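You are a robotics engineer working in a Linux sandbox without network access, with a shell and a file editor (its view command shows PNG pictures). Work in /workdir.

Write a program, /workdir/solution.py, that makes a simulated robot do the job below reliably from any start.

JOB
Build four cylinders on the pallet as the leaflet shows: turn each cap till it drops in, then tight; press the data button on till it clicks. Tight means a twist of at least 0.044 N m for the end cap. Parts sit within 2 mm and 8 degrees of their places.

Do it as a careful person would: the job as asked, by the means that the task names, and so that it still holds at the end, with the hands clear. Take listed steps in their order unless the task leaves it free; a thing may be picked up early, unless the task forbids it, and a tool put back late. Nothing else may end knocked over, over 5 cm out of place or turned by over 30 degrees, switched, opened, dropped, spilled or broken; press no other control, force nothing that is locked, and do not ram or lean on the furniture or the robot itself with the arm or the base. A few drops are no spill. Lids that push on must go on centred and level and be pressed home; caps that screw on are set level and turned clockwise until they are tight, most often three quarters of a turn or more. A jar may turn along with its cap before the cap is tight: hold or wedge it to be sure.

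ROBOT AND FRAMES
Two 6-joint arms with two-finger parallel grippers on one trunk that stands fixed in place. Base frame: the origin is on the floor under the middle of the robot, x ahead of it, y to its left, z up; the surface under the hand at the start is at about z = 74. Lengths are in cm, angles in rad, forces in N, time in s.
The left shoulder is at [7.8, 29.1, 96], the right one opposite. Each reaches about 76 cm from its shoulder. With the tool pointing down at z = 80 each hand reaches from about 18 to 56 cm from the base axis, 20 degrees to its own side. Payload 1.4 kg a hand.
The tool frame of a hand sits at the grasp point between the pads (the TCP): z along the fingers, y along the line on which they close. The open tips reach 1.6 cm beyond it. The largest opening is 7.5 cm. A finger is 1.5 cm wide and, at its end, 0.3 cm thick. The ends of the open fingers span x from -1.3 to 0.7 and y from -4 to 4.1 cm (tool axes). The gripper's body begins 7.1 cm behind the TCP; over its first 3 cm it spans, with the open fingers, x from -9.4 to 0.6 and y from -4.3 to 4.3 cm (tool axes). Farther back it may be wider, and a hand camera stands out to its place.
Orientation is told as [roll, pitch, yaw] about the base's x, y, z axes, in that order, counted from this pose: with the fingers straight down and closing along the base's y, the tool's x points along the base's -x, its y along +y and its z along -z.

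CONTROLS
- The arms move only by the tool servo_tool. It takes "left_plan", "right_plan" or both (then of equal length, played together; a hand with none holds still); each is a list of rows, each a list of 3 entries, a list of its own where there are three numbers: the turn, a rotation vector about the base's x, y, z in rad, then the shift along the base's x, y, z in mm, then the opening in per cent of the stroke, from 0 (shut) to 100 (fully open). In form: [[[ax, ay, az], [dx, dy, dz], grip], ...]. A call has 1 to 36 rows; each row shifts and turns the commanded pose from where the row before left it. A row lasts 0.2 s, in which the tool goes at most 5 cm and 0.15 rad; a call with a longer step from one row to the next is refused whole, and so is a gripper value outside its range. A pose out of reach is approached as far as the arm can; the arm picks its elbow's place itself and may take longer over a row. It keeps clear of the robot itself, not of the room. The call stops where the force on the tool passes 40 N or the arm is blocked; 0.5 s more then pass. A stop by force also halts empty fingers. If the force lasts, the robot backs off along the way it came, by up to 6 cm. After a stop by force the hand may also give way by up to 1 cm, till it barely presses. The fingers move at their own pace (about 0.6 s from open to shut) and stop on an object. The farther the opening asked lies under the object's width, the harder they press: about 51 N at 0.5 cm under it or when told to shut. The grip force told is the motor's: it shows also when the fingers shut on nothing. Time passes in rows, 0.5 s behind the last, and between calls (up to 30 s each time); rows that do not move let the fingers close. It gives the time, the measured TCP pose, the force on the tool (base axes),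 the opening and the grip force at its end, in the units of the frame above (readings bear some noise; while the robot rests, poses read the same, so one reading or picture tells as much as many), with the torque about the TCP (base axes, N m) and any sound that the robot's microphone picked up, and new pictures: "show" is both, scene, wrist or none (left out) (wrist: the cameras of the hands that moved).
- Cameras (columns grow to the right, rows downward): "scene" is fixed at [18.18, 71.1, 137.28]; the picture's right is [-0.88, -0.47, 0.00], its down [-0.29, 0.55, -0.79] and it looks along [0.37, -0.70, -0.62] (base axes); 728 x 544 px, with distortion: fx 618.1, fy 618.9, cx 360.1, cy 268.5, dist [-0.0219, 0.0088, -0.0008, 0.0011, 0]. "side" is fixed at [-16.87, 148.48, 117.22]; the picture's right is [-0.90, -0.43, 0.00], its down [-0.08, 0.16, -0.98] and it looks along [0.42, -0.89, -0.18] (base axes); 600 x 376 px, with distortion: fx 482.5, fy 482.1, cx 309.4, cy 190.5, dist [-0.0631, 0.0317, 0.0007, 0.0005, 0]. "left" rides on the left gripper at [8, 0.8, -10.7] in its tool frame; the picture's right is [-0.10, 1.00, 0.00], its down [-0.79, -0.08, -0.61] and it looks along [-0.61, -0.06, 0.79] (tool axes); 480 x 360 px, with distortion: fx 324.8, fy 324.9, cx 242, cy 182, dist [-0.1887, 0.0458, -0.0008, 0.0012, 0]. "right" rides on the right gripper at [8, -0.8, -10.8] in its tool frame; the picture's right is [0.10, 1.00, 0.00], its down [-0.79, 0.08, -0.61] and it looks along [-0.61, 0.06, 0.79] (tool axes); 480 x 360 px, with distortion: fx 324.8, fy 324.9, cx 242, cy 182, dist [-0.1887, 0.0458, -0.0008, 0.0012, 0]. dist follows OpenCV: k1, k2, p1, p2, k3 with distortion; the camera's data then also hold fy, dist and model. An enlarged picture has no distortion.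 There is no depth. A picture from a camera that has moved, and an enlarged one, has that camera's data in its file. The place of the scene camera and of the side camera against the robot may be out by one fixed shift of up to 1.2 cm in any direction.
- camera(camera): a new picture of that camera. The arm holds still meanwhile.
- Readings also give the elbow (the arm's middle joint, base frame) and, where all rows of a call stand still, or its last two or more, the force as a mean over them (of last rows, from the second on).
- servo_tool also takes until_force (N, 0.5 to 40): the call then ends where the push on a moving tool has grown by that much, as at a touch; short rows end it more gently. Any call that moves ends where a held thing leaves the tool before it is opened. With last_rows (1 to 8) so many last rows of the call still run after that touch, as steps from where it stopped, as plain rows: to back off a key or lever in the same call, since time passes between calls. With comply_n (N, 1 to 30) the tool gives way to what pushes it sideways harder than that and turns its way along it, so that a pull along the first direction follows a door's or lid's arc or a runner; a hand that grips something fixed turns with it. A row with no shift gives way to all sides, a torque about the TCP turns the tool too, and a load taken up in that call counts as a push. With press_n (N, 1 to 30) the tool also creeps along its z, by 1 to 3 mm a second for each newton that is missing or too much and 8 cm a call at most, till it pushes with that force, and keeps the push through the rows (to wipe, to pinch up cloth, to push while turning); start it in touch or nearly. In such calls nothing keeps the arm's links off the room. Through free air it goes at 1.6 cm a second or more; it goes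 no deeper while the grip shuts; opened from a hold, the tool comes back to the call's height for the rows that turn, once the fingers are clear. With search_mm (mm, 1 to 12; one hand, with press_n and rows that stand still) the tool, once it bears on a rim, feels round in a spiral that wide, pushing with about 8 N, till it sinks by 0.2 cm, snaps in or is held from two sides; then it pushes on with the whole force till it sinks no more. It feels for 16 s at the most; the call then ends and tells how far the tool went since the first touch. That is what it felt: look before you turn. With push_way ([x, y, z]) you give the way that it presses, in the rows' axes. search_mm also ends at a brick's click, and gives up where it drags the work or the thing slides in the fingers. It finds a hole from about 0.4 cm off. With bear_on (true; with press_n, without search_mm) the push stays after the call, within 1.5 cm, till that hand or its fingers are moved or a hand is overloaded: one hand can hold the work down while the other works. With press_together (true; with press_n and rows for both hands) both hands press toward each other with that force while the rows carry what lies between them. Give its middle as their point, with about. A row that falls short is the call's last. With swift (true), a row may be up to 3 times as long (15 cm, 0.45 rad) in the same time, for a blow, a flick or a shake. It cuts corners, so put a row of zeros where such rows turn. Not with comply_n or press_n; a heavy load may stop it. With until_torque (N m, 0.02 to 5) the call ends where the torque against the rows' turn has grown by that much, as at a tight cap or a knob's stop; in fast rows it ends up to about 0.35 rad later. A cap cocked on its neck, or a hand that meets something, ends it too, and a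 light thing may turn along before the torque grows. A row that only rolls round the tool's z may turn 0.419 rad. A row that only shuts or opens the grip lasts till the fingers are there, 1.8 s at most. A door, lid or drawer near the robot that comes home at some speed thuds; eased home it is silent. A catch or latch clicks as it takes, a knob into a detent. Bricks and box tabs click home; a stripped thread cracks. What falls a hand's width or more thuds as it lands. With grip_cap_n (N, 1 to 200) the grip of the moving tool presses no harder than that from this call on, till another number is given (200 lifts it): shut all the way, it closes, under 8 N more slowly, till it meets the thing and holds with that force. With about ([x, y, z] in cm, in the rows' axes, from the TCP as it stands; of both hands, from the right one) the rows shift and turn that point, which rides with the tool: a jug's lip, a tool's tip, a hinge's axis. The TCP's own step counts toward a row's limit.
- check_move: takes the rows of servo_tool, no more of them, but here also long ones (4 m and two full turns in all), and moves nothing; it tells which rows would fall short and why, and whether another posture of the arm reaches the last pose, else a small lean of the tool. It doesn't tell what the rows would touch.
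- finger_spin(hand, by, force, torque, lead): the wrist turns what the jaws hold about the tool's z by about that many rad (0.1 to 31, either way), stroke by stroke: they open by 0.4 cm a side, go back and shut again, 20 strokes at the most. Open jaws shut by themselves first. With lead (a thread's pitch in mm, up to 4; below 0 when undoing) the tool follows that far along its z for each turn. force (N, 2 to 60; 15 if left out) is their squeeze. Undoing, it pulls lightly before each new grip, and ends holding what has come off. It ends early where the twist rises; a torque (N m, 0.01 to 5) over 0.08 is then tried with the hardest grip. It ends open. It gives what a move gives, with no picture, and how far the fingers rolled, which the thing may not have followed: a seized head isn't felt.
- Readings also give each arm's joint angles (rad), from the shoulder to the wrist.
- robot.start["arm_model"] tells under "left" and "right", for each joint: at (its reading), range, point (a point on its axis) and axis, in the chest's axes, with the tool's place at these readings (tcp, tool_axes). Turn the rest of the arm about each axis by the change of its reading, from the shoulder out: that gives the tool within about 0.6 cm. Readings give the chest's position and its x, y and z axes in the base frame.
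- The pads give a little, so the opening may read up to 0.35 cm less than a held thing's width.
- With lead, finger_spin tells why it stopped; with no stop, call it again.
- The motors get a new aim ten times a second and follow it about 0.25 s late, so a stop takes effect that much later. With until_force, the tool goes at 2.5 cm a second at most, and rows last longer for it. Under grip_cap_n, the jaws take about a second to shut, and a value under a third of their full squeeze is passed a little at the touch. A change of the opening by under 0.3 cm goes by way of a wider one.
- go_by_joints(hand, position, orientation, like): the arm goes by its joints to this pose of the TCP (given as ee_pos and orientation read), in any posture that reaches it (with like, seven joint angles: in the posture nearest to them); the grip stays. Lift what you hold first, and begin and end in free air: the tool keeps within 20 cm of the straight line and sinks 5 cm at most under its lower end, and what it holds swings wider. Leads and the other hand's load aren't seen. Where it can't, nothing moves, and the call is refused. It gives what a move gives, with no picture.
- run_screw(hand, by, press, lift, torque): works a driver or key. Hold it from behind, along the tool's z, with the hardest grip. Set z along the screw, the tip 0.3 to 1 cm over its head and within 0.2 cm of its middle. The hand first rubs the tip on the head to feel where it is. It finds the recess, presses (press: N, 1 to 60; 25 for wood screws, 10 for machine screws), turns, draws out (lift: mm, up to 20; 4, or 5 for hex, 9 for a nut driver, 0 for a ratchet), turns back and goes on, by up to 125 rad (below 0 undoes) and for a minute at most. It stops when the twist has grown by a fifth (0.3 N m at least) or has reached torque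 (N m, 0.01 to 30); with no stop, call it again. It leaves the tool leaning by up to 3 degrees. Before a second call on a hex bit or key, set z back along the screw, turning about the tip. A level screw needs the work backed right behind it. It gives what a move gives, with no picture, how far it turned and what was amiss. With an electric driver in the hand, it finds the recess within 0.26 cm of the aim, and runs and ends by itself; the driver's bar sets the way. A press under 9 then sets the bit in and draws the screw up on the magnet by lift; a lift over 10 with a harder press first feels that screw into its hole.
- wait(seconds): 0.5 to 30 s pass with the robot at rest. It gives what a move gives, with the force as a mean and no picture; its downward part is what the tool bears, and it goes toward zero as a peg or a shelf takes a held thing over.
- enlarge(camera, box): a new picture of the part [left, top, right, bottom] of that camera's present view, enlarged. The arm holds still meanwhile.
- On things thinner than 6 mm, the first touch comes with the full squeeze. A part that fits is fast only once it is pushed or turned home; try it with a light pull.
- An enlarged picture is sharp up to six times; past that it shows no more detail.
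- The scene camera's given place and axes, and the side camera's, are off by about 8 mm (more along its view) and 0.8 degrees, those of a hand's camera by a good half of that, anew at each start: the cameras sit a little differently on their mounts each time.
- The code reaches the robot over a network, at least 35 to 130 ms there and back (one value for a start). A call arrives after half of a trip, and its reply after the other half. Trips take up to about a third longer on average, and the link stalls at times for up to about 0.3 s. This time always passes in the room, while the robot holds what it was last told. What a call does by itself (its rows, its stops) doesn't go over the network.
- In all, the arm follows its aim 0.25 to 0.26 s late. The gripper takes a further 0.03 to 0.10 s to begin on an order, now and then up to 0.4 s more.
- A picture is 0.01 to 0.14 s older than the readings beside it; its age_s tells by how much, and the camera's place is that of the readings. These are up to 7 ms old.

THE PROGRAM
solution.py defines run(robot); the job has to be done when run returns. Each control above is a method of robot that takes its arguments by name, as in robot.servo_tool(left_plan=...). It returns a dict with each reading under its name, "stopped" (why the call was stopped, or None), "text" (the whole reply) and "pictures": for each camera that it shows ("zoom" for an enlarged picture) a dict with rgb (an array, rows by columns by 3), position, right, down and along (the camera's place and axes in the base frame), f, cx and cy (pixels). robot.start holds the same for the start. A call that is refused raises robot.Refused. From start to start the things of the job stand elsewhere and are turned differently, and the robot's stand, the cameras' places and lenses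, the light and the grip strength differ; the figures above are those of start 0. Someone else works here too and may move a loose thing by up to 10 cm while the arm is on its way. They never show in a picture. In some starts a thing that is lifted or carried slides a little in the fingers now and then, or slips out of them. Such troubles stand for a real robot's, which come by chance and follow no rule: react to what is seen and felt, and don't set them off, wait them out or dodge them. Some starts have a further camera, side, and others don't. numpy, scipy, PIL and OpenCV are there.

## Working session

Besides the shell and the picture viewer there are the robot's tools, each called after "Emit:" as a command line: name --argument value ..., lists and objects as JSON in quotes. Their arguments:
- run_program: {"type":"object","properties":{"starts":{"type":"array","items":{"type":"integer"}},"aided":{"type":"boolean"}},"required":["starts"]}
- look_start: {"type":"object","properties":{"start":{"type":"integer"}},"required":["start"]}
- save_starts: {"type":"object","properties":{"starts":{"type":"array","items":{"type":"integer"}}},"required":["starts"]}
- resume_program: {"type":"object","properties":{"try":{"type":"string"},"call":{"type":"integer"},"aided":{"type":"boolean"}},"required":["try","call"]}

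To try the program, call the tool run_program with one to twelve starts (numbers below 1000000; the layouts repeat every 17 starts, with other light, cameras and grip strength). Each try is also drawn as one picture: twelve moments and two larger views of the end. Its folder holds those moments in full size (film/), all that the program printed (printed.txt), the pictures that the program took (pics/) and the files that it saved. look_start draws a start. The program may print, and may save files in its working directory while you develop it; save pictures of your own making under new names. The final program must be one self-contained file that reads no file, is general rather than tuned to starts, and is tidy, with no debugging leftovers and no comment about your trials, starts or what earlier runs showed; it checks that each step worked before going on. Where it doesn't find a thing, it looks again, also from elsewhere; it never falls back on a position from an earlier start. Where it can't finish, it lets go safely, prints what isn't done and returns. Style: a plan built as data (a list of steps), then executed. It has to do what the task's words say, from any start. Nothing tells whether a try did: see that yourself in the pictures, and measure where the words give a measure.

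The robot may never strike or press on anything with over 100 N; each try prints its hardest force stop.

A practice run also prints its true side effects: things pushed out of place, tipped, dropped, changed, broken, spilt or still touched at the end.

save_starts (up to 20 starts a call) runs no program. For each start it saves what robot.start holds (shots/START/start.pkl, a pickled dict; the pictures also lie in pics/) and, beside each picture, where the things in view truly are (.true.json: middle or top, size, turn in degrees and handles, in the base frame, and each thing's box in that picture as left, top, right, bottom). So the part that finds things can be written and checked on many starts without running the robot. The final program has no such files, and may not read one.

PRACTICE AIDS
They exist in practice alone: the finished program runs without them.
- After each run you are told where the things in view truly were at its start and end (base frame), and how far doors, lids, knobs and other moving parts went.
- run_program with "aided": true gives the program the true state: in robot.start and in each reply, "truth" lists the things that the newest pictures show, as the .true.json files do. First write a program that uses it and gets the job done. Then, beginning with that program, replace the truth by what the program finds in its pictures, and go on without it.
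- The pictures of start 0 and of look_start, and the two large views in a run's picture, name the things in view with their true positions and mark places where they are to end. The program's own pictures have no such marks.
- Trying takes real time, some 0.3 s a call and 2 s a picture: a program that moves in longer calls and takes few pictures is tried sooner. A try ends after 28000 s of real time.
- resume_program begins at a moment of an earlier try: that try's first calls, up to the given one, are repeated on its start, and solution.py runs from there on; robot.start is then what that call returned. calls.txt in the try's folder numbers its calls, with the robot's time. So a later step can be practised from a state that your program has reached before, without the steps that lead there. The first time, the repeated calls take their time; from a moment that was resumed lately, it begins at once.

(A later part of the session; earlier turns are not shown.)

```bash
cd /workdir; cat src/c_hand.py; cat src/d_route.py
```

```text
# --------------------------------------------------------------------------------------- hands

@functools.lru_cache(maxsize=64)
def hand_points(opening, sign):
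    """Balls [x, y, z, radius] in the tool frame that stand for the fingers, body and camera."""
    def line(a, b, count):
        return np.linspace(a, b, count)
    balls = [[[8.7, 0.9 * sign, -11.6, 2.0], [4.0, 0.0, -14.0, 2.0], [-4.4, 0.0, -14.0, 3.8]]]
    for s in (1, -1):
        y = s * (opening / 2 + 0.15)
        balls += [line([0.45, y, 1.45, 0.15], [0.3, y + s * 0.3, -1.1, 0.35], 5),
                  line([0.3, y + s * 0.3, -1.1, 0.35], [-0.2, y + s * 1.9, -6.4, 0.9], 6),
                  line([-0.55, y, 1.45, 0.15], [-4.7, y + s * 0.2, -3.0, 0.4], 8),
                  line([-4.7, y + s * 0.2, -3.0, 0.4], [-8.9, y + s * 0.4, -5.4, 0.6], 5),
                  line([0.0, s * 3.7, -7.7, 0.7], [-8.8, s * 3.7, -7.7, 0.7], 6)]
    return np.vstack(balls + [line([-8.8, -3.0, -7.7, 0.7], [-8.8, 3.0, -7.7, 0.7], 4)])


def linkage(model, angles):
    """The tool's pose at these joint angles, by the robot's arm model, and its Jacobian."""
    chain, axes, points = Pose(), [], []
    for joint, angle in zip(JOINTS, angles):
        axis, point = unit(np.array(model["axis"][joint])), np.array(model["point"][joint])
        axes.append(chain.R @ axis)
        points.append(chain @ point)
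        chain = chain @ Pose().turned(rot(axis * (angle - model["at"][joint])), point)
    tool = chain @ Pose(model["tcp"], rot(rotvec(np.transpose(model["tool_axes"]))))
    return tool, np.vstack([np.cross(axes, tool.p - points).T, np.transpose(axes)])


def grasp_pose(kind, place, yaw, lean):
    """The tool's pose with a part that stands at the place between the fingertips."""
    axes = tool_axes(yaw, lean)
    pinch = [0.3 * np.clip(lean / 0.35, -1, 1), 0.0, TIP_Z]
    return Pose(place + UP * (kind.height - kind.bite) - axes @ pinch, axes)


def backed_off(pose, distance):
    return pose.shifted(distance * unit(UP - pose.axis))


def rows_between(a, b, pace):
    """Rows of (turn, shift) that lead from one pose to the other at `pace` cm a row."""
    turn, shift = rotvec(b.R @ a.R.T), b.p - a.p
    if not (norm(shift) < 60.0 and TABLE - 12.0 < b.p[2] < TABLE + 40.0):
        raise Trouble("an arm was about to leave its work space")
    count = int(max(norm(shift) / pace, norm(turn) / min(0.08 * pace, 0.14))) + 1
    return [(turn / count, shift / count)] * count


class Hand(Eye):
    """An arm with its gripper and camera. Its pose is the reading, put right by what it sees."""

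    def __init__(self, robot, side):
        super().__init__(robot, side)
        self.sign = 1.0 if side == "left" else -1.0
        self.base = np.array(robot.start["chest position"]) + [6.0, 30.0 * self.sign, 0.0]
        self.model = robot.start["arm_model"][side]
        self.skew, self.sag, self.mount = np.eye(3), 0.0, Pose()
        self.load = 0.0                        # the force with which it is told to press down
        self.clicked = False                   # whether a click was heard as it moved
        self.note(robot.start)
        self.mount = self.told_mount = self.pose.inv() @ told_pose(robot.start["pictures"][side])
        self.locate(self.reading)
        self.opening = self.width
        self.kind, self.grip = None, None      # what it holds, and its pose in the tool frame

    def note(self, reply):
        self.reply = reply
        self.width = reply[f"{self.name}_grip_width"]
        self.clicked |= any(sound in str(reply.get("heard")) for sound in ("click", "snap"))
        axes = Rotation.from_euler("xyz", reply[f"{self.name}_orientation"]).as_matrix() @ DOWNWARD
        self.locate(Pose(reply[f"{self.name}_ee_pos"], axes))

    def locate(self, reading):
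        self.reading = reading
        self.pose = Pose(reading.p + UP * self.sag, reading.R @ self.skew)
        self.camera = self.pose @ self.mount

    def viewpoint(self, picture):
        self.locate(told_pose(picture) @ self.told_mount.inv())    # the arm may have settled since
        return self.camera

    @property
    def part(self):
        return self.pose @ self.grip

    def fingers(self):
        return [solid(self.pose @ body, 0.04) for side in (1, -1) for body in finger_corners(side, self.width)]

    def solids(self):
        beam = solid(list(itertools.product(*zip(*BEAM))), 0.3)
        return self.fingers() + [beam] + ([self.kind.hull(self.part, 0.04)] if self.kind else [])

    def level(self, seen, z):
        turn = turn_onto(seen.axis, UP)
        upright = seen.turned(turn, self.pose.p)
        self.skew = rot(rotvec(self.skew @ self.pose.R.T @ turn @ self.pose.R))
        self.sag += z - upright.p[2]
        self.locate(self.reading)
        return upright.shifted(UP * (z - upright.p[2]))

    def reaches(self, pose, spare=0.0):
        """Whether the joints can take the tool there, with `spare` cm of the arm's length left."""
        wrist = pose @ [-4.4, 0.0, -16.65] - self.base
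        out = unit(wrist * [1, 1, 0])
        lean = np.arctan2(pose.axis @ out, -pose.axis[2])
        far = wrist @ out - 2.0 - 7.38 * np.sin(lean)
        high = wrist[2] + 7.38 * np.cos(lean)
        span = np.hypot(far, high)
        if not 14.0 < span < 51.4 - spare:
            return False
        forearm = np.arctan2(high, far) - np.arccos((span ** 2 + 25.23 ** 2 - 26.4 ** 2) / (2 * span * 25.23))
        roll = wrap(yaw_and_lean(pose.R)[0] - bearing(out))
        return bool(forearm - lean < 0.22 - 0.03 * spare and abs(roll) < 1.85)

    def polar(self, pose):
        """A pose as distance from the arm's axis, bearing, height, yaw beyond the bearing, lean."""
        out = pose.p - self.base
        yaw, lean = yaw_and_lean(pose.R)
        return np.array([norm(out[:2]), bearing(out), pose.p[2], wrap(yaw - bearing(out)), lean])

    def from_polar(self, far, angle, z, yaw, lean):
        return Pose(self.base * [1, 1, 0] + far * heading(angle) + z * UP, tool_axes(angle + yaw, lean))

    def mirrored(self, far, angle, z, yaw, lean):
        """This hand's counterpart of a pose of the left hand."""
        return self.from_polar(far, self.sign * angle, z, self.sign * yaw, lean)

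    def send(self, rows, **options):
        """Plays rows of (turn, shift in cm); returns why they were stopped, or None."""
        grip = float(np.clip(100 * self.opening / STROKE, 0, 100))
        for first in range(0, len(rows), 36):
            plan = [[[float(a) for a in turn], [10 * float(d) for d in shift], grip]
                    for turn, shift in rows[first:first + 36]]
            self.note(self.robot.servo_tool(**{f"{self.name}_plan": plan}, **options))
            if self.reply["stopped"]:
                break
        return self.reply["stopped"]

    def move(self, *goals, pace=3.0):
        """Goes through the poses in straight lines, at `pace` cm a row."""
        way = (self.pose,) + goals
        stopped = self.send([row for a, b in zip(way, way[1:]) for row in rows_between(a, b, pace)])
        if stopped:
            raise Trouble(f"the {self.name} arm was stopped: {stopped}")

    def dip(self, goal, rise, fall):
        """Rises, moves as from here to the goal, and comes down, always from the same side.

        Coming the same way each time leaves the joints' friction the same, so small moves are true.
        """
        out = unit((self.pose.p - self.base) * [1, 1, 0])
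        top = goal.shifted(UP * rise)
        self.move(self.pose.shifted(UP * rise), top.shifted(0.3 * (np.cross(UP, out) - out)),
                  top.shifted(-0.4 * UP), top.shifted(-fall * UP), pace=0.7)

    def settle(self, goal):
        """Comes down to a pose that is near, and puts right what the soft joints leave over."""
        self.move(goal, pace=0.8)
        for slack in (0.2, 0.25, 0.3, 0.35, 0.4):
            off = self.pose.p - goal.p
            say("grasp err", off)
            if norm(off[:2]) > slack or off[2] < -0.7 * slack:
                self.dip(goal, 1.8, 1.6)
            elif off[2] > 0.5 * slack:
                self.move(self.pose.shifted(-UP * min(off[2], 0.6)), pace=0.4)
            else:
                return True
        return False

    def aim(self, goal, load):
        """Where to send the soft arm so that the fingertips, held at the goal, press with the load."""
        angles = np.array(self.reply[f"{self.name}_joint angles"])[JOINTS]
        tool, jacobian = linkage(self.model, angles)
        wanted = Pose(tool.p + goal.p - self.pose.p, goal.R @ self.pose.R.T @ tool.R)
        for _ in range(5):
            miss = np.r_[wanted.p - tool.p, rotvec(wanted.R @ tool.R.T)]
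            angles = angles + np.clip(np.linalg.lstsq(jacobian, miss, rcond=None)[0], -0.3, 0.3)
            tool, jacobian = linkage(self.model, angles)
        wrench = -load * np.r_[UP, np.cross(TIP_Z * goal.axis, UP)]
        sprung, _ = linkage(self.model, angles + jacobian.T @ wrench / STIFFNESS)
        return Pose(goal.p + sprung.p - tool.p, sprung.R @ tool.R.T @ goal.R)

    def press(self, *stages, pace=0.6, **options):
        """Goes through (pose, load) stages, pressing straight down; returns why it stopped, or None."""
        way = [self.aim(*stage) for stage in ((self.pose, self.load),) + stages]
        stopped = self.send([row for a, b in zip(way, way[1:]) for row in rows_between(a, b, pace)],
                            **options)
        self.load = 0.0 if stopped else stages[-1][1]
        return stopped

    def rise(self, height):
        """Takes any load off, and goes straight up."""
        self.press((self.pose, 0.0), (self.pose.shifted(UP * height), 0.0), pace=0.8)

    def rest(self, rows=1, **options):
        return self.send([(np.zeros(3), np.zeros(3))] * rows, **options)

    def open(self, width, **options):
        self.opening = width
        self.rest(2, **options)

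    def way_point(self, far, angle, z, yaw, lean):
        """A pose on the way: clear of the beam and the shoulder, leaning as much as its reach asks for."""
        far = max(far, (BEAM[1][0] + 3.0 - self.base[0]) / max(np.cos(angle), 0.3),
                  np.interp(z, [93.0, 99.0], [21.5 + 9.0 * lean, 0.0]))
        poses = [self.from_polar(far, angle, z, yaw, lean + more) for more in np.arange(0.0, 0.6, 0.05)]
        return next((pose for pose in poses if self.reaches(pose, 0.5)), poses[0])

    def travel(self, goal, opening=None):
        """Goes up, draws in, swings round, reaches out and comes down to the goal."""
        a, b = self.polar(self.pose), self.polar(goal)
        way = []
        if norm((goal.p - self.pose.p)[:2]) > 5.0 or abs(a[3] - b[3]) > 0.6:
            near = min(a[0], b[0], 44.0 if abs(a[1] - b[1]) > 0.12 else np.inf)
            stops = [a, np.r_[a[:2], max(a[2], CRUISE), a[3:]],
                     np.r_[min(a[0], near), a[1], max(a[2], CRUISE), a[3], min(a[4], max(b[4], 0.3))],
                     np.r_[min(b[0], near), b[1], max(b[2], CRUISE), b[3], min(b[4], max(a[4], 0.3))],
                     np.r_[b[:2], max(b[2], CRUISE), b[3:]]]
            for start, end in zip(stops, stops[1:]):
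                count = int(np.abs((end - start) * [1, start[0], 1, 25, 25]).max() / 7 + 0.99)
                way += [self.way_point(*stop) for stop in np.linspace(start, end, count + 1)[1:]]
        self.opening = self.opening if opening is None else opening
        self.move(*way, goal, pace=3.0)
        if norm(goal.p - self.pose.p) > 0.9 and self.reply[f"{self.name}_force"][2] < 8.0:
            self.move(goal)
        if norm(goal.p - self.pose.p) > 2.0:
            raise Trouble(f"the {self.name} arm did not get where it was sent")

    def find_fingers(self):
        """Learns where the camera sits from the fingers' outlines at two openings."""
        views = []
        for width in (7.0, 2.0):
            self.open(width)
            shot = self.look((self.pose @ [0.6, 0.0, 0.0], 0.375 * self.width + 1.7))
            shot.camera = self.mount
            views.append((shot, shot.rgb, lambda eye, w=self.width: finger_outline(w), lambda pose: []))
        match = Match(Pose())
        for reach in (0.7, 0.2):
            match = fit(views, match.pose, Pose(), [0.5, 0.5, 0.5, 0.005, 0.005, 0.005], reach)
        if match.good(0.6):
            self.mount = match.pose.inv() @ self.mount
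            self.locate(self.reading)
        return match.good(0.6)

    def find_part(self, kind, place, others=()):
        """The pose of a part of this kind on the table near the place, and not one of the others."""
        for balls, reach in (([kind.ball(place, 2.5)], 3.5), ([], 13.0)):
            shot = self.look(*balls)
            near = [spot for spot in candidates(shot, kind, around(place, reach))
                    if all(norm(spot - other) > min(2.5, norm(spot - place)) for other in others)]
            for other in sorted(near, key=lambda spot: norm(spot - place))[:4] + [place] * len(balls):
                match = self.examine(shot, kind, other, 0.6)
                if match:
                    return self.level(match.pose, TABLE)
        return None

    def grasp(self, kind, seen, yaw, lean):
        """Closes in on a part that was seen from the hover, grips and lifts it; False if it is gone."""
        gap = kind.bite + 0.9
        self.move(backed_off(grasp_pose(kind, seen.p, yaw, lean), gap), pace=1.2)
        shot = self.look(kind.ball(seen.p, 0.6))
        match = fit_part(shot, kind, seen, [0.3, 0.3, 0.3, 0.02, 0.02, 1.0], 0.5, self.solids())
        if not match.good():
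            self.move(backed_off(self.pose, HOVER - gap), pace=1.2)
            return False
        seen = self.level(match.pose, seen.p[2])
        goal = grasp_pose(kind, seen.p, yaw, lean)
        if not self.settle(goal):
            raise Trouble(f"the fingers did not get round the {kind.name}")
        self.opening = 0.0
        self.rest(6, grip_cap_n=kind.squeeze)
        self.kind, self.grip = kind, self.pose.inv() @ seen
        self.move(backed_off(self.pose, 2.5), pace=1.0)
        self.check_hold()
        return True

    def holds(self):
        return self.kind is not None and -0.5 < self.width - self.kind.width < 0.4

    def check_hold(self, shot=None, solids=()):
        """Makes sure that the part is still held, and sees how it lies in the fingers."""
        kind = self.kind
        if not self.holds():
            raise Trouble(f"the {kind.name} is not in the fingers")
        shot = shot or self.look(kind.ball(self.part.p, 0.6))
        match, pinch = Match(self.part), self.pose @ (UP * TIP_Z)
        for radius, pivot in [(0.3, 0.0)] + [(0.9, 0.15 * step) for step in (0, 1, -1, 2, -2, 3, -3)]:
            if not match.good(0.7 if pivot == 0.0 else 0.6):       # it may have slid or pivoted
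                guess = self.part.turned(rot(pivot * self.pose.R[:, 1]), pinch)
                match = max(match, fit_part(shot, kind, guess, [radius] * 3 + [0.06, 0.06, 1.0], radius,
                                            self.fingers() + list(solids)), key=lambda m: m.quality)
        if not match.good(0.45):
            raise Trouble(f"the {kind.name} is not seen in the fingers")
        self.grip = self.pose.inv() @ match.pose
        say("grip", self.grip @ (UP * (kind.height - kind.bite)), self.grip.axis, self.width)

    def placing(self, point):
        """The tool's pose at which the held part stands upright on the point."""
        part = self.part
        return self.pose.turned(turn_onto(part.axis, UP), part.p).shifted(point - part.p)

    def release(self):
        gap = 0.55 if self.kind is SPRING else 1.0         # wider, the tips could catch in the barrel
        self.opening, self.kind = self.width + gap, None
        self.rest(4)


# -------------------------------------------------------------------------------------- routes

LEANS = np.arange(-0.6, 0.81, 0.1)
SWINGS = np.arange(-1.75, 1.76, 0.25)      # the hand's yaw beyond the line from its shoulder
SWEEP = np.array([0.78, 0.26, -0.26, -0.78])   # the yaws at which a cap is tried on its barrel
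GAPE = 1.6                                 # how much wider than a part the fingers open for it


@dataclass(eq=False)
class Loose:
    """A part that stands on the table."""
    kind: Kind
    place: np.ndarray


@dataclass
class Carry:
    """One hand takes a part at one yaw and puts it down at another; its lean stays the same."""
    cost: float
    hand: Hand
    lean: float
    take: float
    put: float
    to: np.ndarray


def box_distance(points, low, high):
    beyond = np.maximum(np.subtract(low, points), np.subtract(points, high))
    return np.linalg.norm(beyond.clip(0.0), axis=-1) + beyond.max(-1).clip(None, 0.0)


class Room:
    """What a hand has to keep clear of: the robot, the pallet, the parts and the next work places."""

    def __init__(self, middle, pallet, filled, loose):
        self.middle, self.pallet, self.known = middle, pallet, {}
        posts = [[*part.place[:2], part.kind.radius, TABLE + part.kind.height] for part in loose]
        posts += [[*(pallet @ np.r_[centre, 0.0])[:2], parts[0].radius, PLATE + parts[-1].seat + parts[-1].height]
                  for centre, parts in zip(POCKETS + ((0.0, 0.0),), filled) if parts]
        self.posts = np.reshape(posts, (-1, 4))

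    def clearance(self, hand, pose, opening, at):
        """The least gap about the hand, leaving out what stands at the point that it works on."""
        balls = hand_points(opening, hand.sign)
        points, radii = pose @ balls[:, :3], balls[:, 3]
        posts = self.posts[np.linalg.norm(self.posts[:, :2] - at[:2], axis=1) > 1.5, None]
        aside = np.linalg.norm(points[:, :2] - posts[..., :2], axis=-1) - posts[..., 2]
        gaps = [box_distance(points, *BEAM) - 1.0,
                np.linalg.norm((points - hand.base)[:, :2], axis=1) - 8.0,
                np.where(balls[:, 2] < -5.0, points[:, 2] - TABLE - 1.0, np.inf),
                *box_distance(np.stack([aside, points[:, 2] - posts[..., 3]], -1), -np.inf, 0.0)]
        if at[2] < TABLE + 1.0:
            half = np.r_[np.add(PLATE_HALF, 0.1), 0.0]
            gaps.append(box_distance(self.pallet.inv() @ points, -half - 5.0 * UP, half))
        return float((np.min(gaps, axis=0) - radii).min())

    def trespass(self, hand, pose, opening):
        """How much of the hand is low beyond the tapes, where other people's things stand."""
        balls = hand_points(opening, hand.sign)
        points = pose @ balls[:, :3]
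        depth = np.minimum(np.abs(points[:, 1] - self.middle) - STATION - 0.5, TABLE + 7.5 - points[:, 2])
        return float((depth + balls[:, 3]).clip(0.0, 2.0).mean())

    def strain(self, hand, kind, place, swing, lean):
        """How awkward it is to hold the part at the place in this way; infinite where it can't be."""
        yaw = bearing(place - hand.base) + swing
        pose = grasp_pose(kind, place, yaw, lean)
        on_table = place[2] < TABLE + 1.0
        above = backed_off(pose, HOVER) if on_table else pose.shifted(UP * 3.0)
        if not (hand.reaches(pose, 0.8) and hand.reaches(above, 0.3)):
            return np.inf
        gap = min(self.clearance(hand, pose, kind.width + GAPE, place),
                  self.clearance(hand, above, kind.width + GAPE, place) - 0.7)
        if on_table and place[0] > self.pallet.p[0] + 4.0:     # the leaflet may lean right behind it
            body = pose @ np.array([[-9.4, -4.3, -7.1], [-9.4, 4.3, -7.1]]) - place
            gap = min(gap, max(0.3, (3.5 + 0.3 * body[:, 2] - body[:, 0]).min()))
        sight_line = np.linspace(place, above @ hand.mount.p, 12)
        gap = min(gap, box_distance(sight_line, *BEAM).min() - 0.5 * kind.radius - 0.3)
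        if gap < 0.1:
            return np.inf
        return (0.35 * swing ** 2 + 2.0 * max(0.0, 1.4 - gap) ** 2
                + 4.0 * self.trespass(hand, pose, kind.width + GAPE))

    def best_yaws(self, hand, kind, place):
        """For each lean, the least strain and the yaw that has it."""
        key = hand.name, kind.name, tuple(place)
            if kind is CAP and place[2] > TABLE + 1.0:
                best = [(max(self.strain(hand, kind, place, swing, lean) for swing in SWEEP), SWEEP[0])
                        for lean in LEANS]
            else:
                best = [min((self.strain(hand, kind, place, swing, lean), swing) for swing in SWINGS)
                        for lean in LEANS]
            self.known[key] = [(strain, bearing(place - hand.base) + swing) for strain, swing in best]

    def carries(self, hands, kind, start, end):
        """The ways to take a part from one place to another, the best first."""
        ways = []
        for hand in hands:
            takes, puts = self.best_yaws(hand, kind, start), self.best_yaws(hand, kind, end)
            for lean, (first, take), (second, put) in zip(LEANS, takes, puts):
                steep = 12.0 if end[2] > TABLE + 1.0 else 4.0
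                cost = first + second + abs(lean - 0.2) + steep * max(0.0, lean - 0.35) ** 2
                ways.append(Carry(cost + 0.01 * norm(end - hand.base), hand, lean, take, put, end))
        return sorted((way for way in ways if way.cost < np.inf), key=lambda way: way.cost)

    def free_spots(self, places, near, most=3):
        """Open spots between the given places on the table, not far from a point."""
        spots = []
        for a, b in itertools.combinations_with_replacement(places, 2):
            spot = (a + b) / 2
            room = min([norm(spot[:2] - post[:2]) - post[2] for post in self.posts]
                       + [box_distance((self.pallet.inv() @ spot)[:2], -np.array(PLATE_HALF), PLATE_HALF)])
            if room > 4.0 and 24.0 < spot[0] < self.pallet.p[0] + 4.0 and abs(spot[1] - self.middle) < 23.0:
                spots.append((norm(spot - near) - 3.0 * min(room, 7.0), len(spots), spot))
        chosen = []
        for *_, spot in sorted(spots):
            if len(chosen) < most and all(norm(spot - other) > 7.0 for other in chosen):
                chosen.append(spot)
        return chosen
```

```bash
cd /workdir; sed -n 1,270p src/e_job.py
```

```text
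# ----------------------------------------------------------------------------------------- job

# Poses of the left hand as Hand.polar gives them; those of the right hand are their mirror images.
PARK = (19.0, 0.55, 100.0, -0.25, 0.19)
LOOKOUTS = ((24.0, -0.45, 100.0, 0.0, 0.3), (24.0, -0.7, 101.0, 0.0, -0.05),
            (20.0, 0.0, 101.0, 0.0, 0.0), (38.0, -0.3, 99.0, 0.0, 0.3), (38.0, -0.8, 97.0, 0.0, 0.15))
TWIST = 1.6 * 0.044                        # N m: well over what counts as tight
SUNK = 0.2                                 # a cap that stands no higher over its seat has dropped in
ATTEMPTS = 3


class Job:
    """What is known of the table, and the moves that the steps of the plan are made of."""

    def __init__(self, robot):
        self.hands = [Hand(robot, side) for side in ("left", "right")]
        self.scene = Eye(robot, "scene")
        self.pallet, self.middle = None, None          # the pallet's pose; the y of the work place
        self.filled = [[] for _ in range(PIN + 1)]     # the kinds that sit at each place
        self.loose = []
        self.stands = []                               # wherever a part has stood on the table
        self.mirages = []                              # sightings that a closer look did not bear out
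        self.busy = None                               # the hand that is not parked

    # ---- finding things

    def missing(self):
        """The kinds of which more are needed than are known."""
        known = [part.kind for part in self.loose] + sum(self.filled, [hand.kind for hand in self.hands])
        return [kind for kind in KINDS if known.count(kind) < kind.count]

    def viewpoints(self):
        """Yields cameras, each after it has got a new view of the table."""
        for lookout in LOOKOUTS:
            for hand in sorted(self.hands, key=lambda hand: hand is not self.busy):
                self.take_over(hand)
                hand.travel(hand.mirrored(*lookout), None if hand.kind else STROKE)
                yield hand
            if lookout is LOOKOUTS[0]:
                self.take_over(None)
                yield self.scene

    def survey(self, enough):
        """Looks for the pallet and the missing parts from one viewpoint after another."""
        found = False
        for eye in self.viewpoints():
            pallet = self.find_pallet(eye)
            if pallet and not found:
                self.pallet, found = pallet, True
            if found:                      # all cameras' sightings are lined up by the pallet
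                self.scan(eye, self.pallet.p - (pallet or self.pallet).p)
                if enough():
                    return
        if not found:
            raise Trouble("the pallet was not found")

    def find_pallet(self, eye):
        """The pallet's pose as this camera sees it, or None."""
        area, facing = ((around(self.pallet.p, 16.0), self.pallet.R[:, 0]) if self.pallet
                        else (WORK_AREA, heading(0.0)))
        match = eye.find_pallet(eye.look(), self.filled, area, facing)
        return eye.level(match.pose, PLATE) if match.good() else None

    def scan(self, eye, shift):
        """Goes over the camera's view piece by piece and notes the missing parts that it shows."""
        tried = []
        area = [(max(WORK_AREA[0][0], self.pallet.p[0] - 32.0), self.pallet.p[0] + 27.0),
                (self.pallet.p[1] - 48.0, self.pallet.p[1] + 48.0)]
        for middle in itertools.product((0.5, 0.2, 0.8), repeat=2):
            if not self.missing():
                break
            shot = eye.enlarge(eye.size * middle, 0.4 * eye.size[0])
            for kind in self.missing():
                for place in candidates(shot, kind, area):
                    if any(other is kind and norm(place - seen) < 1.5 for other, seen in tried):
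                        continue
                    tried.append((kind, place))
                    match = None if self.is_known(kind, place + shift) else eye.examine(shot, kind, place, 1.0)
                    if match and not self.is_known(kind, eye.grounded(match.pose.p) + shift):
                        self.note(kind, eye.grounded(match.pose.p) + shift)

    def is_known(self, kind, place):
        """Whether a sighting is on the pallet, at a known part, or has twice proved false."""
        on_pallet = (np.abs((self.pallet.inv() @ place)[:2]) < PLATE_HALF).all()
        known = any(norm((part.place - place)[:2]) < (3.2 if part.kind is kind else 2.0) for part in self.loose)
        return on_pallet or known or sum(other is kind and norm((seen - place)[:2]) < 3.2
                                         for other, seen in self.mirages) > 1

    def note(self, kind, place):
        self.loose.append(Loose(kind, place))
        self.stands.append(place)
        return self.loose[-1]

    def spot(self, place, height):
        """The point at this height over the plate in the middle of a pocket, or on the pin."""
        return self.pallet @ np.r_[(POCKETS + ((0.0, 0.0),))[place], height]

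    def track_pallet(self, hand, *balls):
        """Fits the pallet anew in the view of a hand that is over it; returns a picture of the balls."""
        shots = [hand.look()] + ([hand.look(*balls)] if balls else [])
        spread = [0.5, 0.5, 0.3, 0.01, 0.01, 0.02]
        match = fit_pallet(shots[:1], self.filled, self.pallet, spread, 0.35, hand.solids())
        if not match.good(0.7):
            match = max(match, pallet_near(shots[0], self.filled, self.pallet, hand.solids()),
                        key=lambda m: m.quality)
        if not match.good(0.6):
            raise Trouble("the pallet is not where it was")
        if balls:
            match = fit_pallet(shots, self.filled, match.pose, spread, 0.15, hand.solids())
        self.pallet = hand.level(match.pose, PLATE)
        shots[-1].camera = hand.camera
        return shots[-1]

    def surround(self, place, kind):
        """What hides the lower edges of a part that sinks into its place."""
        rim = 1.45 if self.filled[place][:1] not in ([], [kind]) else -0.12
        return [drum(Pose(self.spot(place, 0.0)), 3.0, -3.0, 1.7 if kind is CAP else rim)]

    def sight(self, hand, place):
        """Looks at a place and at the held part; returns the place's middle at the plate's height."""
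        kind = hand.kind
        shot = self.track_pallet(hand, (self.spot(place, 0.8), 2.8), kind.ball(hand.part.p, 0.5))
        hand.check_hold(shot, self.surround(place, kind))
        middle = self.spot(place, 0.0)
        if self.filled[place]:
            base = Pose(self.spot(place, -POCKET_DEPTH))
            match = fit_part(shot, self.filled[place][0], base, [0.1, 0.1, 0.1, 0.005, 0.005, 1.0], 0.15,
                             hand.solids() + [drum(self.pallet, 20.0, -3.0, 0.0)])
            if match.good(0.6):
                middle = match.pose.p + UP * POCKET_DEPTH
        return middle

    # ---- carrying

    def take_over(self, hand):
        """Makes this hand the one that works; the other is parked."""
        if self.busy not in (None, hand):
            self.busy.travel(self.busy.mirrored(*PARK))
        self.busy = hand

    def room(self):
        return Room(self.middle, self.pallet, self.filled, self.loose)

    def choose(self, kind, place):
        """The part for this place and its carries, leaving the other places parts that suit them."""
        if not any(part.kind is kind for part in self.loose):
            self.survey(lambda: any(part.kind is kind for part in self.loose))
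        parts = [part for part in self.loose if part.kind is kind]
        if not parts:
            raise Trouble(f"no {kind.name} was found")
        room = self.room()
        places = [place] + [step.place for step in PLAN if step.kind is kind and step.place != place
                            and kind not in self.filled[step.place]]
        ends = [self.spot(other, kind.seat) for other in places[:len(parts)]]
        costs = [[min([way.cost for way in room.carries(self.hands, kind, part.place, end)] + [4.0])
                  for part in parts] for end in ends]
        part = parts[linear_sum_assignment(costs)[1][0]]
        routes = [[way] for way in room.carries(self.hands, kind, part.place, ends[0])[:1]]
        if not routes or routes[0][0].cost > 2.0:
            for spot in room.free_spots(self.stands, (part.place + ends[0]) / 2):
                routes += [[first, second] for first in room.carries(self.hands, kind, part.place, spot)[:1]
                           for second in room.carries(self.hands, kind, spot, ends[0])[:1]]
        if not routes:
            raise Trouble(f"no way was found to carry the {kind.name}")
        return part, min(routes, key=lambda route: route[-1].cost + 0.3 * route[0].cost + 0.8 * len(route))

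    def fetch(self, kind, place):
        """Brings a part of this kind to well above the place; returns the hand that holds it."""
        for _ in range(ATTEMPTS + 2):
            part, route = self.choose(kind, place)
            for way in route:
                if not self.pick(way, part):
                    break
                if way is route[-1]:
                    above = self.spot(place, max(kind.mouth + 2.0, 3.6))
                    way.hand.travel(grasp_pose(kind, above, way.put, way.lean))
                    self.track_pallet(way.hand)
                    return way.hand
                part = self.set_down(way.hand, way.to, way.put, way.lean)
        raise Trouble(f"the {kind.name} could not be taken")

    def pick(self, way, part):
        """Takes the part; False if it stands elsewhere now, so that its carry has to be planned anew."""
        hand, kind = way.hand, part.kind
        self.take_over(hand)
        hand.travel(backed_off(grasp_pose(kind, part.place, way.take, way.lean), HOVER), kind.width + GAPE)
        self.loose.remove(part)
        for _ in range(2):
            seen = hand.find_part(kind, part.place, [other.place for other in self.loose if other.kind is kind])
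            if seen and norm(seen.p - part.place) > 3.0:
                self.note(kind, seen.p)
                return False
            if seen and hand.grasp(kind, seen, way.take, way.lean):
                return True
        self.mirages.append((kind, part.place))
        raise Trouble(f"the {kind.name} is not where it was seen")

    def set_down(self, hand, spot, yaw, lean):
        """Stands the held part on the table and notes it there."""
        kind = hand.kind
        hand.travel(backed_off(grasp_pose(kind, spot, yaw, lean), HOVER))
        hand.check_hold()
        for height in (1.2, -0.3):
            hand.move(hand.placing(spot + UP * height), pace=1.0)
        place = np.r_[hand.part.p[:2], TABLE]
        hand.release()
        hand.move(backed_off(hand.pose, HOVER), pace=1.5)
        seen = hand.find_part(kind, place)
        if seen is None:
            raise Trouble(f"the {kind.name} was lost in setting it down")
        return self.note(kind, seen.p)

    def put_aside(self, hand):
        """Stands the held part on an open spot that the hand can reach as it holds it."""
        room, lean = self.room(), yaw_and_lean(hand.placing(hand.part.p).R)[1]
        ways = [(room.strain(hand, hand.kind, spot, swing, lean), swing, tuple(spot))
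                for spot in room.free_spots(self.stands, hand.pose.p, 8) for swing in SWINGS]
        strain, swing, spot = min(ways, default=(np.inf, 0.0, None))
        if strain == np.inf:
            raise Trouble(f"no room was found to put the {hand.kind.name} down")
        self.set_down(hand, np.array(spot), bearing(spot - hand.base) + swing, lean)

    # ---- fitting

    def offset(self, hand, place):
        """How far the held part is from just meeting the rim of its place, by a new look."""
        middle = self.sight(hand, place)
        return hand.part.p - middle - UP * hand.kind.mouth

    def hover(self, hand, place, off, bias, slack, sunk=0.0):
        """Brings the held part from this offset to just over the middle of its place; returns its offset."""
        clear, swing = 0.4, 1.2
        for slack in slack + 0.015 * np.arange(9):
            goal = hand.part.p + (UP * clear - off - bias) * (0.7 if norm((off + bias)[:2]) < 0.15 else 1.0)
            hand.dip(hand.placing(goal), swing + sunk, swing)
            off, sunk = self.offset(hand, place), 0.0
            say("hover", hand.kind.name, off, np.degrees(hand.part.axis[:2]), bias)
            if norm((off + bias)[:2]) < slack and hand.part.tilt < 0.04:
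                break
        return off

    def try_in(self, hand, place, tries):
        """Centres the held part just over its place and lowers it, so many times at the most.

        Returns whether it has gone in; if not, it is left clear of the rim.
        """
        kind = hand.kind
        depth = kind.mouth - kind.let_go
        off, bias, sunk = self.offset(hand, place), np.zeros(3), 0.0
        for _ in range(tries):
            off = self.hover(hand, place, off, bias, 0.07, sunk)
            sunk = max(off[2] + bias[2] + depth, 0.0)
            hand.move(hand.pose.shifted(-UP * sunk), pace=0.4)
            height = self.offset(hand, place)
            say("peck", kind.name, height, np.degrees(hand.part.axis[:2]), tr(hand.part.p))
            height = height[2]
            if height + bias[2] < -0.4 * depth:
                return True
            if kind is not SPRING:         # resting on the rim, it shows how far off its distance is judged
                ray = hand.part.p - hand.camera.p
                bias = 0.3 * bias - 0.7 * height * ray / ray[2]
        hand.move(hand.pose.shifted(UP * (sunk + 0.9)), pace=0.8)
        return False

    def let_go(self, hand, place):
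        """Opens the fingers from the part that has gone in, and draws them away."""
        self.filled[place].append(hand.kind)
        hand.release()
```

```bash
cd /workdir; sed -n 270,510p src/e_job.py; cat y1.py; cat dev.py; cat build.py
```

```text
        hand.release()
        hand.move(hand.pose.shifted(UP * 3.0), pace=0.8)

    def attend(self, place):
        """Has a hand over a place that is filled; returns it, with the yaw and the lean that suit it."""
        kind = self.filled[place][-1]
        home = self.spot(place, kind.seat)
        ways = self.room().carries(self.hands, kind, home, home)
        if not ways:
            raise Trouble(f"the {kind.name} is out of reach")
        way = min(ways, key=lambda way: way.cost - (way.hand is self.busy))
        self.take_over(way.hand)
        way.hand.travel(grasp_pose(kind, home + UP * (kind.bite + 3.0), way.put, way.lean), kind.span)
        self.track_pallet(way.hand)
        return way.hand, way.put, way.lean

    def inspect(self, hand, place):
        """The pose of the last part of a place, and how high it stands over its seat."""
        kind = self.filled[place][-1]
        shot = self.track_pallet(hand, (self.spot(place, 1.1), 2.9))
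        home = Pose(self.spot(place, kind.seat))
        solids = hand.solids() + self.surround(place, kind)
        guesses = [home.shifted(UP * height) for height in np.arange(0.0, kind.mouth - kind.seat + 0.35, 0.7)]
        if kind is CAP:                    # off the middle, it lies with one side high
            guesses += [Pose(self.spot(place, kind.mouth - 0.05) + 0.15 * side, rot(0.095 * np.cross(side, UP)))
                        for side in circle(1.0, 0.0, 6)]
        match = max((fit_part(shot, kind, guess, [0.1, 0.1, 0.4, 0.04, 0.04, 1.0], 0.5, solids)
                     for guess in guesses), key=lambda m: m.weight)
        say("inspect", kind.name, match.pose.p - home.p, np.degrees(match.pose.axis[:2]), match.quality, match.samples, tr(home.p))
        if not match.good(0.5):
            raise Trouble(f"the {kind.name} is not seen on its place")
        return match.pose, match.pose.p[2] - home.p[2] + kind.radius * max(0.0, match.pose.tilt - 0.03)

    def bear_on(self, hand, place, yaw, lean, load):
        """Presses both fingertips on the last part of a place; returns their pose and its top."""
        kind, axes = self.filled[place][-1], tool_axes(yaw, lean)
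        tips = axes @ [np.interp(lean, [-0.05, 0.05], [TIP_FAR, TIP_NEAR]), 0.0, TIP_Z + 0.05]
        top = self.inspect(hand, place)[0] @ (UP * kind.height)
        hand.dip(Pose(top + UP * 0.8 - tips, axes), 1.2, 1.2)
        top = self.inspect(hand, place)[0] @ (UP * kind.height)
        touch = Pose(top - tips, axes)
        hand.press((touch.shifted(UP * 0.5), 0.0), (touch, 0.0), (touch, load))
        say("pressed", load, hand.pose.p - touch.p, hand.reply[hand.name + "_force"], extra(hand))
        return touch, top

    def push(self, place, load):
        """Presses on the last part of a place; returns how high it then stands over its seat."""
        hand, yaw, lean = self.attend(place)
        self.bear_on(hand, place, yaw, lean, load)
        hand.rise(2.5)
        return self.inspect(hand, place)[1]

    def twist(self, hand, place, lean, load):
        """Presses both fingertips on the cap and turns them clockwise; True if the cap held them up."""
        touch, top = self.bear_on(hand, place, self.facing(hand, place) + 0.6, lean, load)
        for angle in np.linspace(0.3, 1.2, 4):
            goal = touch.turned(rot(-UP * angle), top)
            stopped = hand.press((goal, load), pace=0.9, until_torque=TWIST)
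            say("turned", np.degrees(self.facing(hand, place) + 0.6 - yaw_and_lean(hand.pose.R)[0]), hand.pose.p - goal.p, hand.reply[hand.name + "_force"], hand.reply[hand.name + "_wrist_torque"], tr(top), stopped)
            if stopped or norm((hand.pose.p - goal.p)[:2]) > 0.5:      # the tips must stay on the cap
                break
        hand.rise(2.5)
        return "torque" in (stopped or "")

    def facing(self, hand, place):
        return bearing(self.spot(place, 0.0) - hand.base)

    def pinch(self, hand, place, swing, lean):
        """Closes the fingers lightly on a barrel and its cap: being equally wide, they line up."""
        barrel, yaw = self.filled[place][0], self.facing(hand, place) + swing
        hand.opening = barrel.width + 2.2
        hand.move(grasp_pose(barrel, self.spot(place, 2.0), yaw, lean), pace=1.8)
        self.track_pallet(hand)
        if not hand.settle(grasp_pose(barrel, self.spot(place, barrel.seat + 0.3), yaw, lean)):
            raise Trouble("the fingers did not get round the barrel")
        hand.opening = 0.0
        hand.rest(4, grip_cap_n=8.0)
        say("pinched", hand.width, tr(self.spot(place, 0.0)))
        hand.open(barrel.width + 2.2)
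        hand.move(hand.pose.shifted(UP * 2.6), pace=1.2)
        say("unpinched", tr(self.spot(place, 0.0)))

    def lay_cap(self, hand, place):
        """Lays the held cap on the middle of its barrel and opens the fingers."""
        off = self.hover(hand, place, self.offset(hand, place), np.zeros(3), 0.1)
        hand.move(hand.pose.shifted(-UP * off[2]), pace=0.4)
        self.filled[place].append(CAP)
        hand.release()
        say("laid", tr(self.spot(place, 0.0)))

    def lift_cap(self, hand, place, cap, yaw, lean):
        """Takes the cap that lies on a barrel by its rim, and lifts it off; False if that fails."""
        axes = tool_axes(yaw, lean)
        rim = cap @ (UP * CAP.height) - UP * CAP.radius * abs(cap.axis @ axes[:, 1])
        rim[2] = max(rim[2] - 0.22, self.spot(place, BARREL_TOP + 0.3)[2])
        goal = Pose(rim - axes @ [0.3 * np.clip(lean / 0.35, -1, 1), 0.0, TIP_Z + 0.25 * np.tan(abs(lean))], axes)
        hand.opening = CAP.width + GAPE
        if norm(rotvec(axes @ hand.pose.R.T)) > 0.15:
            hand.move(hand.pose.shifted(UP * max(0.0, goal.p[2] + 1.6 - hand.pose.p[2])),
                      goal.shifted(UP * 1.6), pace=1.8)
            self.track_pallet(hand)
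        for _ in range(3):
            if hand.settle(goal):
                hand.opening = CAP.width - 0.6
                hand.rest(4, grip_cap_n=CAP.squeeze)
                say("regrip", hand.width, hand.pose.p - goal.p, rim[2] - PLATE, tr(self.spot(place, 0.0)))
                if hand.width < CAP.width - 0.3:
                    goal = goal.shifted(-0.06 * UP)
                elif hand.pose.p[2] - goal.p[2] + rim[2] > self.spot(place, BARREL_TOP + 0.15)[2]:
                    hand.kind, hand.grip = self.filled[place].pop(), hand.pose.inv() @ cap
                    hand.move(hand.pose.shifted(UP * 1.0), pace=0.5)
                    say("lifted", hand.width, tr(self.spot(place, 0.0)))
                    return True
                hand.open(CAP.width + GAPE)                            # it missed, or has the barrel too
        return False

    # ---- the steps

    def prepare(self, step):
        for hand in self.hands:
            hand.travel(hand.mirrored(*PARK))
            if not (hand.find_fingers() or hand.find_fingers()):
                print(f"the {hand.name} hand's fingers were not made out; its camera is taken as given")
        self.pallet = self.find_pallet(self.scene)
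        aside = station_middle(self.scene.look(), self.pallet) - self.pallet.p[1] if self.pallet else 0.0
        self.survey(lambda: not self.missing())
        self.middle = self.pallet.p[1] + aside

    def set_in(self, step):
        kind, place = step.kind, step.place
        if kind in self.filled[place]:
            hand = self.attend(place)[0]
        else:
            hand = self.fetch(kind, place)
            if not (self.try_in(hand, place, 4) or self.try_in(hand, place, 4)):
                raise Trouble(f"the {kind.name} would not go in")
            self.let_go(hand, place)
        play = 0.15 + 0.25 * (kind.mouth - kind.seat)
        if self.inspect(hand, place)[1] > play and self.push(place, 5.0) > play:
            raise Trouble(f"the {kind.name} does not sit home")

    def press_home(self, step):
        for load in (10.0, 18.0, 26.0):
            if self.push(step.place, load) < 0.1 and any(hand.clicked for hand in self.hands):
                return
        raise Trouble("the data button did not click")

    def turn_in(self, step):
        """Tries the cap on its barrel, a twelfth of a turn farther each time, till it drops in."""
        place = step.place
        if CAP in self.filled[place]:
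            hand, _, lean = self.attend(place)
        else:
            hand = self.fetch(CAP, place)
            lean = yaw_and_lean(hand.pose.R)[1]
            self.lay_cap(hand, place)
        for _ in range(9):
            cap, height = self.inspect(hand, place)
            swing = wrap(yaw_and_lean(hand.pose.R)[0] - self.facing(hand, place))
            if height > SUNK and cap.tilt > 0.045:
                hand.move(hand.pose.shifted(UP * 1.5), pace=1.2)
                for swing in sorted(SWEEP[[0, -1]], key=lambda end: abs(end - swing)):
                    self.pinch(hand, place, swing, lean)
                cap, height = self.inspect(hand, place)
            if height <= SUNK:
                hand.move(hand.pose.shifted(UP * 2.0), pace=1.2)
                return
            turn = min(range(len(SWEEP)), key=lambda turn: 0.02 * abs(SWEEP[turn] - swing) + (cap.tilt > 0.045)
                       * abs(cap.axis @ heading(self.facing(hand, place) + SWEEP[turn] + PI / 2)))
            if self.lift_cap(hand, place, cap, self.facing(hand, place) + SWEEP[turn], lean):
                onward = rot(UP * (SWEEP[(turn + 1) % len(SWEEP)] - SWEEP[turn]))
                hand.move(hand.pose.shifted(UP * 0.6), hand.pose.shifted(UP * 0.6).turned(onward, hand.part.p), pace=1.5)
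                self.lay_cap(hand, place)
        raise Trouble("the end cap would not drop in")

    def tighten(self, step):
        """Turns the cap till it has twice in a row held the fingers up with more twist than is asked."""
        hand, _, lean = self.attend(step.place)
        held = []
        for load in (14.0, 14.0, 14.0, 14.0, 17.0, 17.0, 20.0, 20.0):
            held.append(self.twist(hand, step.place, lean, load))
            if held[-2:] == [True, True]:
                break
        if self.inspect(hand, step.place)[1] > SUNK or held[-2:] != [True, True]:
            raise Trouble("the end cap did not get tight")

    # ---- going through the plan

    def recover(self):
        """After trouble: gets the working hand clear and empty, and looks the table over again."""
        hand = self.busy
        if hand is not None:
            if not hand.holds():
                hand.kind, hand.opening = None, max(hand.opening, hand.width + 1.0)
            hand.rest(3)
            hand.rise(np.clip(CRUISE - hand.pose.p[2], 0.0, 5.0))
        self.survey(lambda: not self.missing())
        for hand in self.hands:
            if hand.kind:
                self.take_over(hand)
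                self.put_aside(hand)

    def carry_out(self, step):
        """Does a step, recovering from trouble a few times; returns the last trouble, or None."""
        trouble = None
        for _ in range(ATTEMPTS):
            try:
                if trouble:
                    self.recover()
                return step.action(self, step)
            except Trouble as raised:
                trouble = raised
                print(f"{step}: {trouble}")
                say("TROUBLE", trouble)
        return trouble


@dataclass(frozen=True)
class Step:
    action: object
    kind: Kind = None
    place: int = None

    def __str__(self):
        if self.kind is None:
            return "find the pallet and the parts"
        return f"{self.kind.name} on the pin" if self.place == PIN else f"{self.kind.name} at pocket {self.place + 1}"


BARRELS = (WIDE_BARREL, WIDE_BARREL, NARROW_BARREL, NARROW_BARREL)
PISTONS = (LARGE_PISTON, LARGE_PISTON, SMALL_PISTON, SMALL_PISTON)
FAR_FIRST = (0, 2, 3, 1)
PLAN = ([Step(Job.prepare), Step(Job.set_in, BUTTON, PIN), Step(Job.press_home, BUTTON, PIN)]
        + [Step(Job.set_in, BARRELS[pocket], pocket) for pocket in FAR_FIRST]
        + [Step(Job.set_in, PISTONS[pocket], pocket) for pocket in FAR_FIRST]
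        + [Step(Job.set_in, SPRING, pocket) for pocket in FAR_FIRST]
        + [Step(action, CAP, pocket) for pocket in FAR_FIRST for action in (Job.turn_in, Job.tighten)])
LAST=23
def run(robot):
    robot=Logged(robot); Dev.most=2600; Dev.longest=3300
    job,first=restore(Job,robot) if STATE else (Job(robot),0)
    try:
        for n in range(first,LAST):
            snap(job,n); say('STEP',n,PLAN[n])
            t=job.carry_out(PLAN[n])
            if t: say('GAVE UP',n,PLAN[n],t,loud=True); break
            if n==0: say('pallet',job.pallet.p,job.middle,[k.name for k in job.missing()],' '.join(f"{p.kind.name[:3]}{f2(p.place[:2],0)}" for p in job.loose))
        else: snap(job,LAST)
    finally: say('real',time.monotonic()-Dev.began,'cpu',time.process_time(),loud=True); pickle.dump(Dev.fits, open("fits.pkl", "wb"))


# ======================================================================= DEVELOPMENT ONLY
import pickle, base64, time, sys
class Watchdog(BaseException): pass
class Dev:
    most = 300; longest = 1500; began = time.monotonic()
    calls = CALL0; t = 0.0; log = open("log.txt", "w"); snaps = {}; fits = []; robot = None; truth = None
def f2(v, n=2): return str(np.round(np.asarray(v, float), n).tolist()).replace(" ", "")
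def say(*a, loud=False):
    line = f"[{Dev.calls} {Dev.t:.0f}s] " + " ".join(f2(x) if isinstance(x, (np.ndarray, float, np.floating)) else str(x) for x in a)
    Dev.log.write(line + "\n"); Dev.log.flush()
    if loud: print(line)
class Logged:
    def __init__(s, robot): s.r = robot; s.start = robot.start; s.Refused = robot.Refused; Dev.truth = robot.start.get("truth")
    def __getattr__(s, name):
        def call(**kw):
            if Dev.calls - CALL0 > Dev.most or time.monotonic() - Dev.began > Dev.longest: raise Watchdog("WATCHDOG")
            r = getattr(s.r, name)(**kw); Dev.calls += 1; Dev.t = r.get("t", Dev.t); Dev.truth = r.get("truth", Dev.truth)
            for h in ("left", "right"):
                if h + "_plan" in kw or kw.get("hand") == h:
                    p = kw.get(h + "_plan", [[[0] * 3] * 3]); extra = [l for l in r["text"].split("\n") if not l.startswith(("t:", "left_", "right_", "chest", "left j", "right j", "truth"))]
                    say("   ", h[0], len(p), "d", np.sum([x[1] for x in p], 0) / 10, "w", np.sum([x[0] for x in p], 0), "->", f2(r[h + "_ee_pos"]), "F", f2(r.get(h + "_mean force", r[h + "_force"]), 1), "T", f2(r[h + "_wrist_torque"]),
                        "g", r[h + "_grip_width"], r[h + "_grasp_force"], {k: v for k, v in kw.items() if "plan" not in k} or "", " | ".join(extra)[:400])
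            if name == "enlarge": r["pictures"]["zoom"]["call"] = Dev.calls
            return r
        return call
_shot_init = Shot.__init__
def _si(s, picture, camera): _shot_init(s, picture, camera); s.call = picture.get("call", 0)
Shot.__init__ = _si
def overlay(shot, name, *items, k=2):
    im = cv2.resize(shot.rgb, None, fx=k, fy=k).astype(np.uint8)[:, :, ::-1].copy()
    for outline, pose, solids, image in items:
        pts, px, n, c = visible_part(shot, outline, pose, solids)
        if len(px):
            d = nearest_edges(shot.rgb if image is None else image, px, n, c, 2.5)
            for a, e in zip(px, d): cv2.circle(im, tuple(int(q) for q in (a * k + (k - 1) / 2).round()), k, (255, 255, 0) if abs(e) < 1.1 else (255, 0, 255), -1)
    cv2.imwrite(f"o{shot.call:03d}_{name}.jpg", im)
_fit_part, _fit_pallet = fit_part, fit_pallet
def fit_part(shot, kind, guess, spread, radius, solids=()):
    m = _fit_part(shot, kind, guess, spread, radius, solids)
    say("  fit", shot.call, kind.name, m.pose.p, "moved", m.pose.p - guess.p, "tilt", f2(np.degrees(m.pose.axis[:2]), 1), "q", m.quality, m.samples)
    Dev.fits.append(dict(call=shot.call, kind=kind.name, cam=(shot.camera.p, shot.camera.R), pose=(m.pose.p, m.pose.R), guess=(guess.p, guess.R), spread=spread, radius=radius, solids=list(solids), q=m.quality))
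    if OVERLAYS: overlay(shot, kind.name.replace(" ", "_"), (kind.outline(m.pose.inv() @ shot.camera.p), m.pose, kind.solids(m.pose) + list(solids), None if kind.edges else shot.wire(m.pose.p)))
    return m
def fit_pallet(shots, filled, guess, spread, reach, solids=()):
    m = _fit_pallet(shots, filled, guess, spread, reach, solids); shot = shots[0]
    say("  fit", shot.call, "pallet", m.pose.p, "moved", m.pose.p - guess.p, "yaw", np.degrees(bearing(m.pose.R[:, 0])), "tilt", f2(np.degrees(m.pose.axis[:2]), 1), "q", m.quality, m.samples)
    Dev.fits.append(dict(call=shot.call, kind="pallet", cam=(shot.camera.p, shot.camera.R), pose=(m.pose.p, m.pose.R), guess=(guess.p, guess.R), spread=spread, radius=reach, solids=list(solids), q=m.quality, filled=[[k.name for k in f] for f in filled]))
    if OVERLAYS: overlay(shot, "pallet", (pallet_outline(filled, m.pose.inv() @ shot.camera.p), m.pose, pallet_solids(m.pose, filled) + list(solids), None))
    return m
def _pack(o):
    if isinstance(o, Kind): return ("K", o.name)
    if isinstance(o, Hand): return int(o.name == "right")
    if isinstance(o, Pose): return ("P", o.p, o.R)
    if isinstance(o, list): return [_pack(x) for x in o]
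    if isinstance(o, tuple): return ("T", [_pack(x) for x in o])
    if isinstance(o, dict): return {k: _pack(v) for k, v in o.items() if k not in ("robot", "reply", "hands", "scene") and not callable(v)}
    if o.__class__.__name__ == "Loose": return ("L", _pack(dict(o.__dict__)))
    return o
def _unpack(o):
    if isinstance(o, tuple):
        if o[0] == "K": return next(k for k in KINDS if k.name == o[1])
        if o[0] == "P": return Pose(o[1], o[2])
        if o[0] == "L": return Loose(**_unpack(o[1]))
        return tuple(_unpack(x) for x in o[1])
    if isinstance(o, list): return [_unpack(x) for x in o]
    if isinstance(o, dict): return {k: _unpack(v) for k, v in o.items()}
    return o
def snap(job, label=""):
    Dev.snaps[Dev.calls] = (label, _pack(dict(job.__dict__)), [_pack(dict(h.__dict__)) for h in job.hands], _pack(dict(job.scene.__dict__))); say("SNAP", label)
    pickle.dump(Dev.snaps, open("snaps.pkl", "wb")); pickle.dump(Dev.fits, open("fits.pkl", "wb"))
def restore(cls, robot):
    label, j, hs, sc = pickle.loads(base64.b64decode(STATE))
    job = cls.__new__(cls); job.__dict__.update(_unpack(j)); job.hands = []
    for d in hs:
        h = Hand.__new__(Hand); h.__dict__.update(_unpack(d)); h.robot = robot; job.hands.append(h)
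    job.scene = Eye.__new__(Eye); job.scene.__dict__.update(_unpack(sc)); job.scene.robot = robot
    job.busy = None if job.busy is None else job.hands[job.busy]
    r = robot.r.wait(seconds=0.5); Dev.calls += 1
    for h in job.hands: h.note(r)
    return job, label
def things():
    T = Dev.truth or []; return T['things'] if isinstance(T, dict) else T
def tr(near):
    return ' '.join(f"{t['name'].split()[-1]} {t['centre'][0]},{t['centre'][1]} z{t['centre'][2]} y{t['yaw']:.0f} t{t['tilt']}" for t in things() if norm(np.array(t['centre'][:2]) - near[:2]) < 2.9 and t['centre'][2] > 77 and ('cap' in t['name'] or 'barrel' in t['name']))
def extra(h): return ' | '.join(l for l in h.reply['text'].split('\n') if not l.startswith(("t:", "left_", "right_", "chest", "left j", "right j", "truth")))[:250]
_level = Hand.level
def _lv(h, seen, z):
    r = _level(h, seen, z); q = h.reply[h.name + "_joint angles"]
    say("  level", h.name[0], "q", f2(q, 3), "skew", f2(np.degrees(rotvec(h.skew)), 2), "sag", h.sag, "P" if z == PLATE else "T"); return r
Hand.level = _lv
"""build.py final | build.py exp.py [RUN CALL] [noov]"""
import sys,glob,pickle,base64
src=''.join(open(f).read() for f in sorted(glob.glob('/workdir/src/[a-z]_*.py')))
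open('/workdir/solution.py','w').write('def run(robot): print("BUILD FAILED")\n'); a=sys.argv[1:]
ov='noov' not in a; a=[x for x in a if x!='noov']
if a[0]!='final':
    state,call='',0
    if len(a)>1:
        S=pickle.load(open(sorted(glob.glob(f'/workdir/runs/{a[1]}*/snaps.pkl'),key=len)[0],'rb')); call=int(a[2]); state=base64.b64encode(pickle.dumps(S[call])).decode(); print('resume',S[call][0])
    src+=f'\nSTATE="{state}"\nCALL0={call}\nOVERLAYS={ov}\n'+open('/workdir/dev.py').read()+open(a[0]).read()
compile(src,'s','exec'); open('/workdir/solution.py','w').write(src)
```

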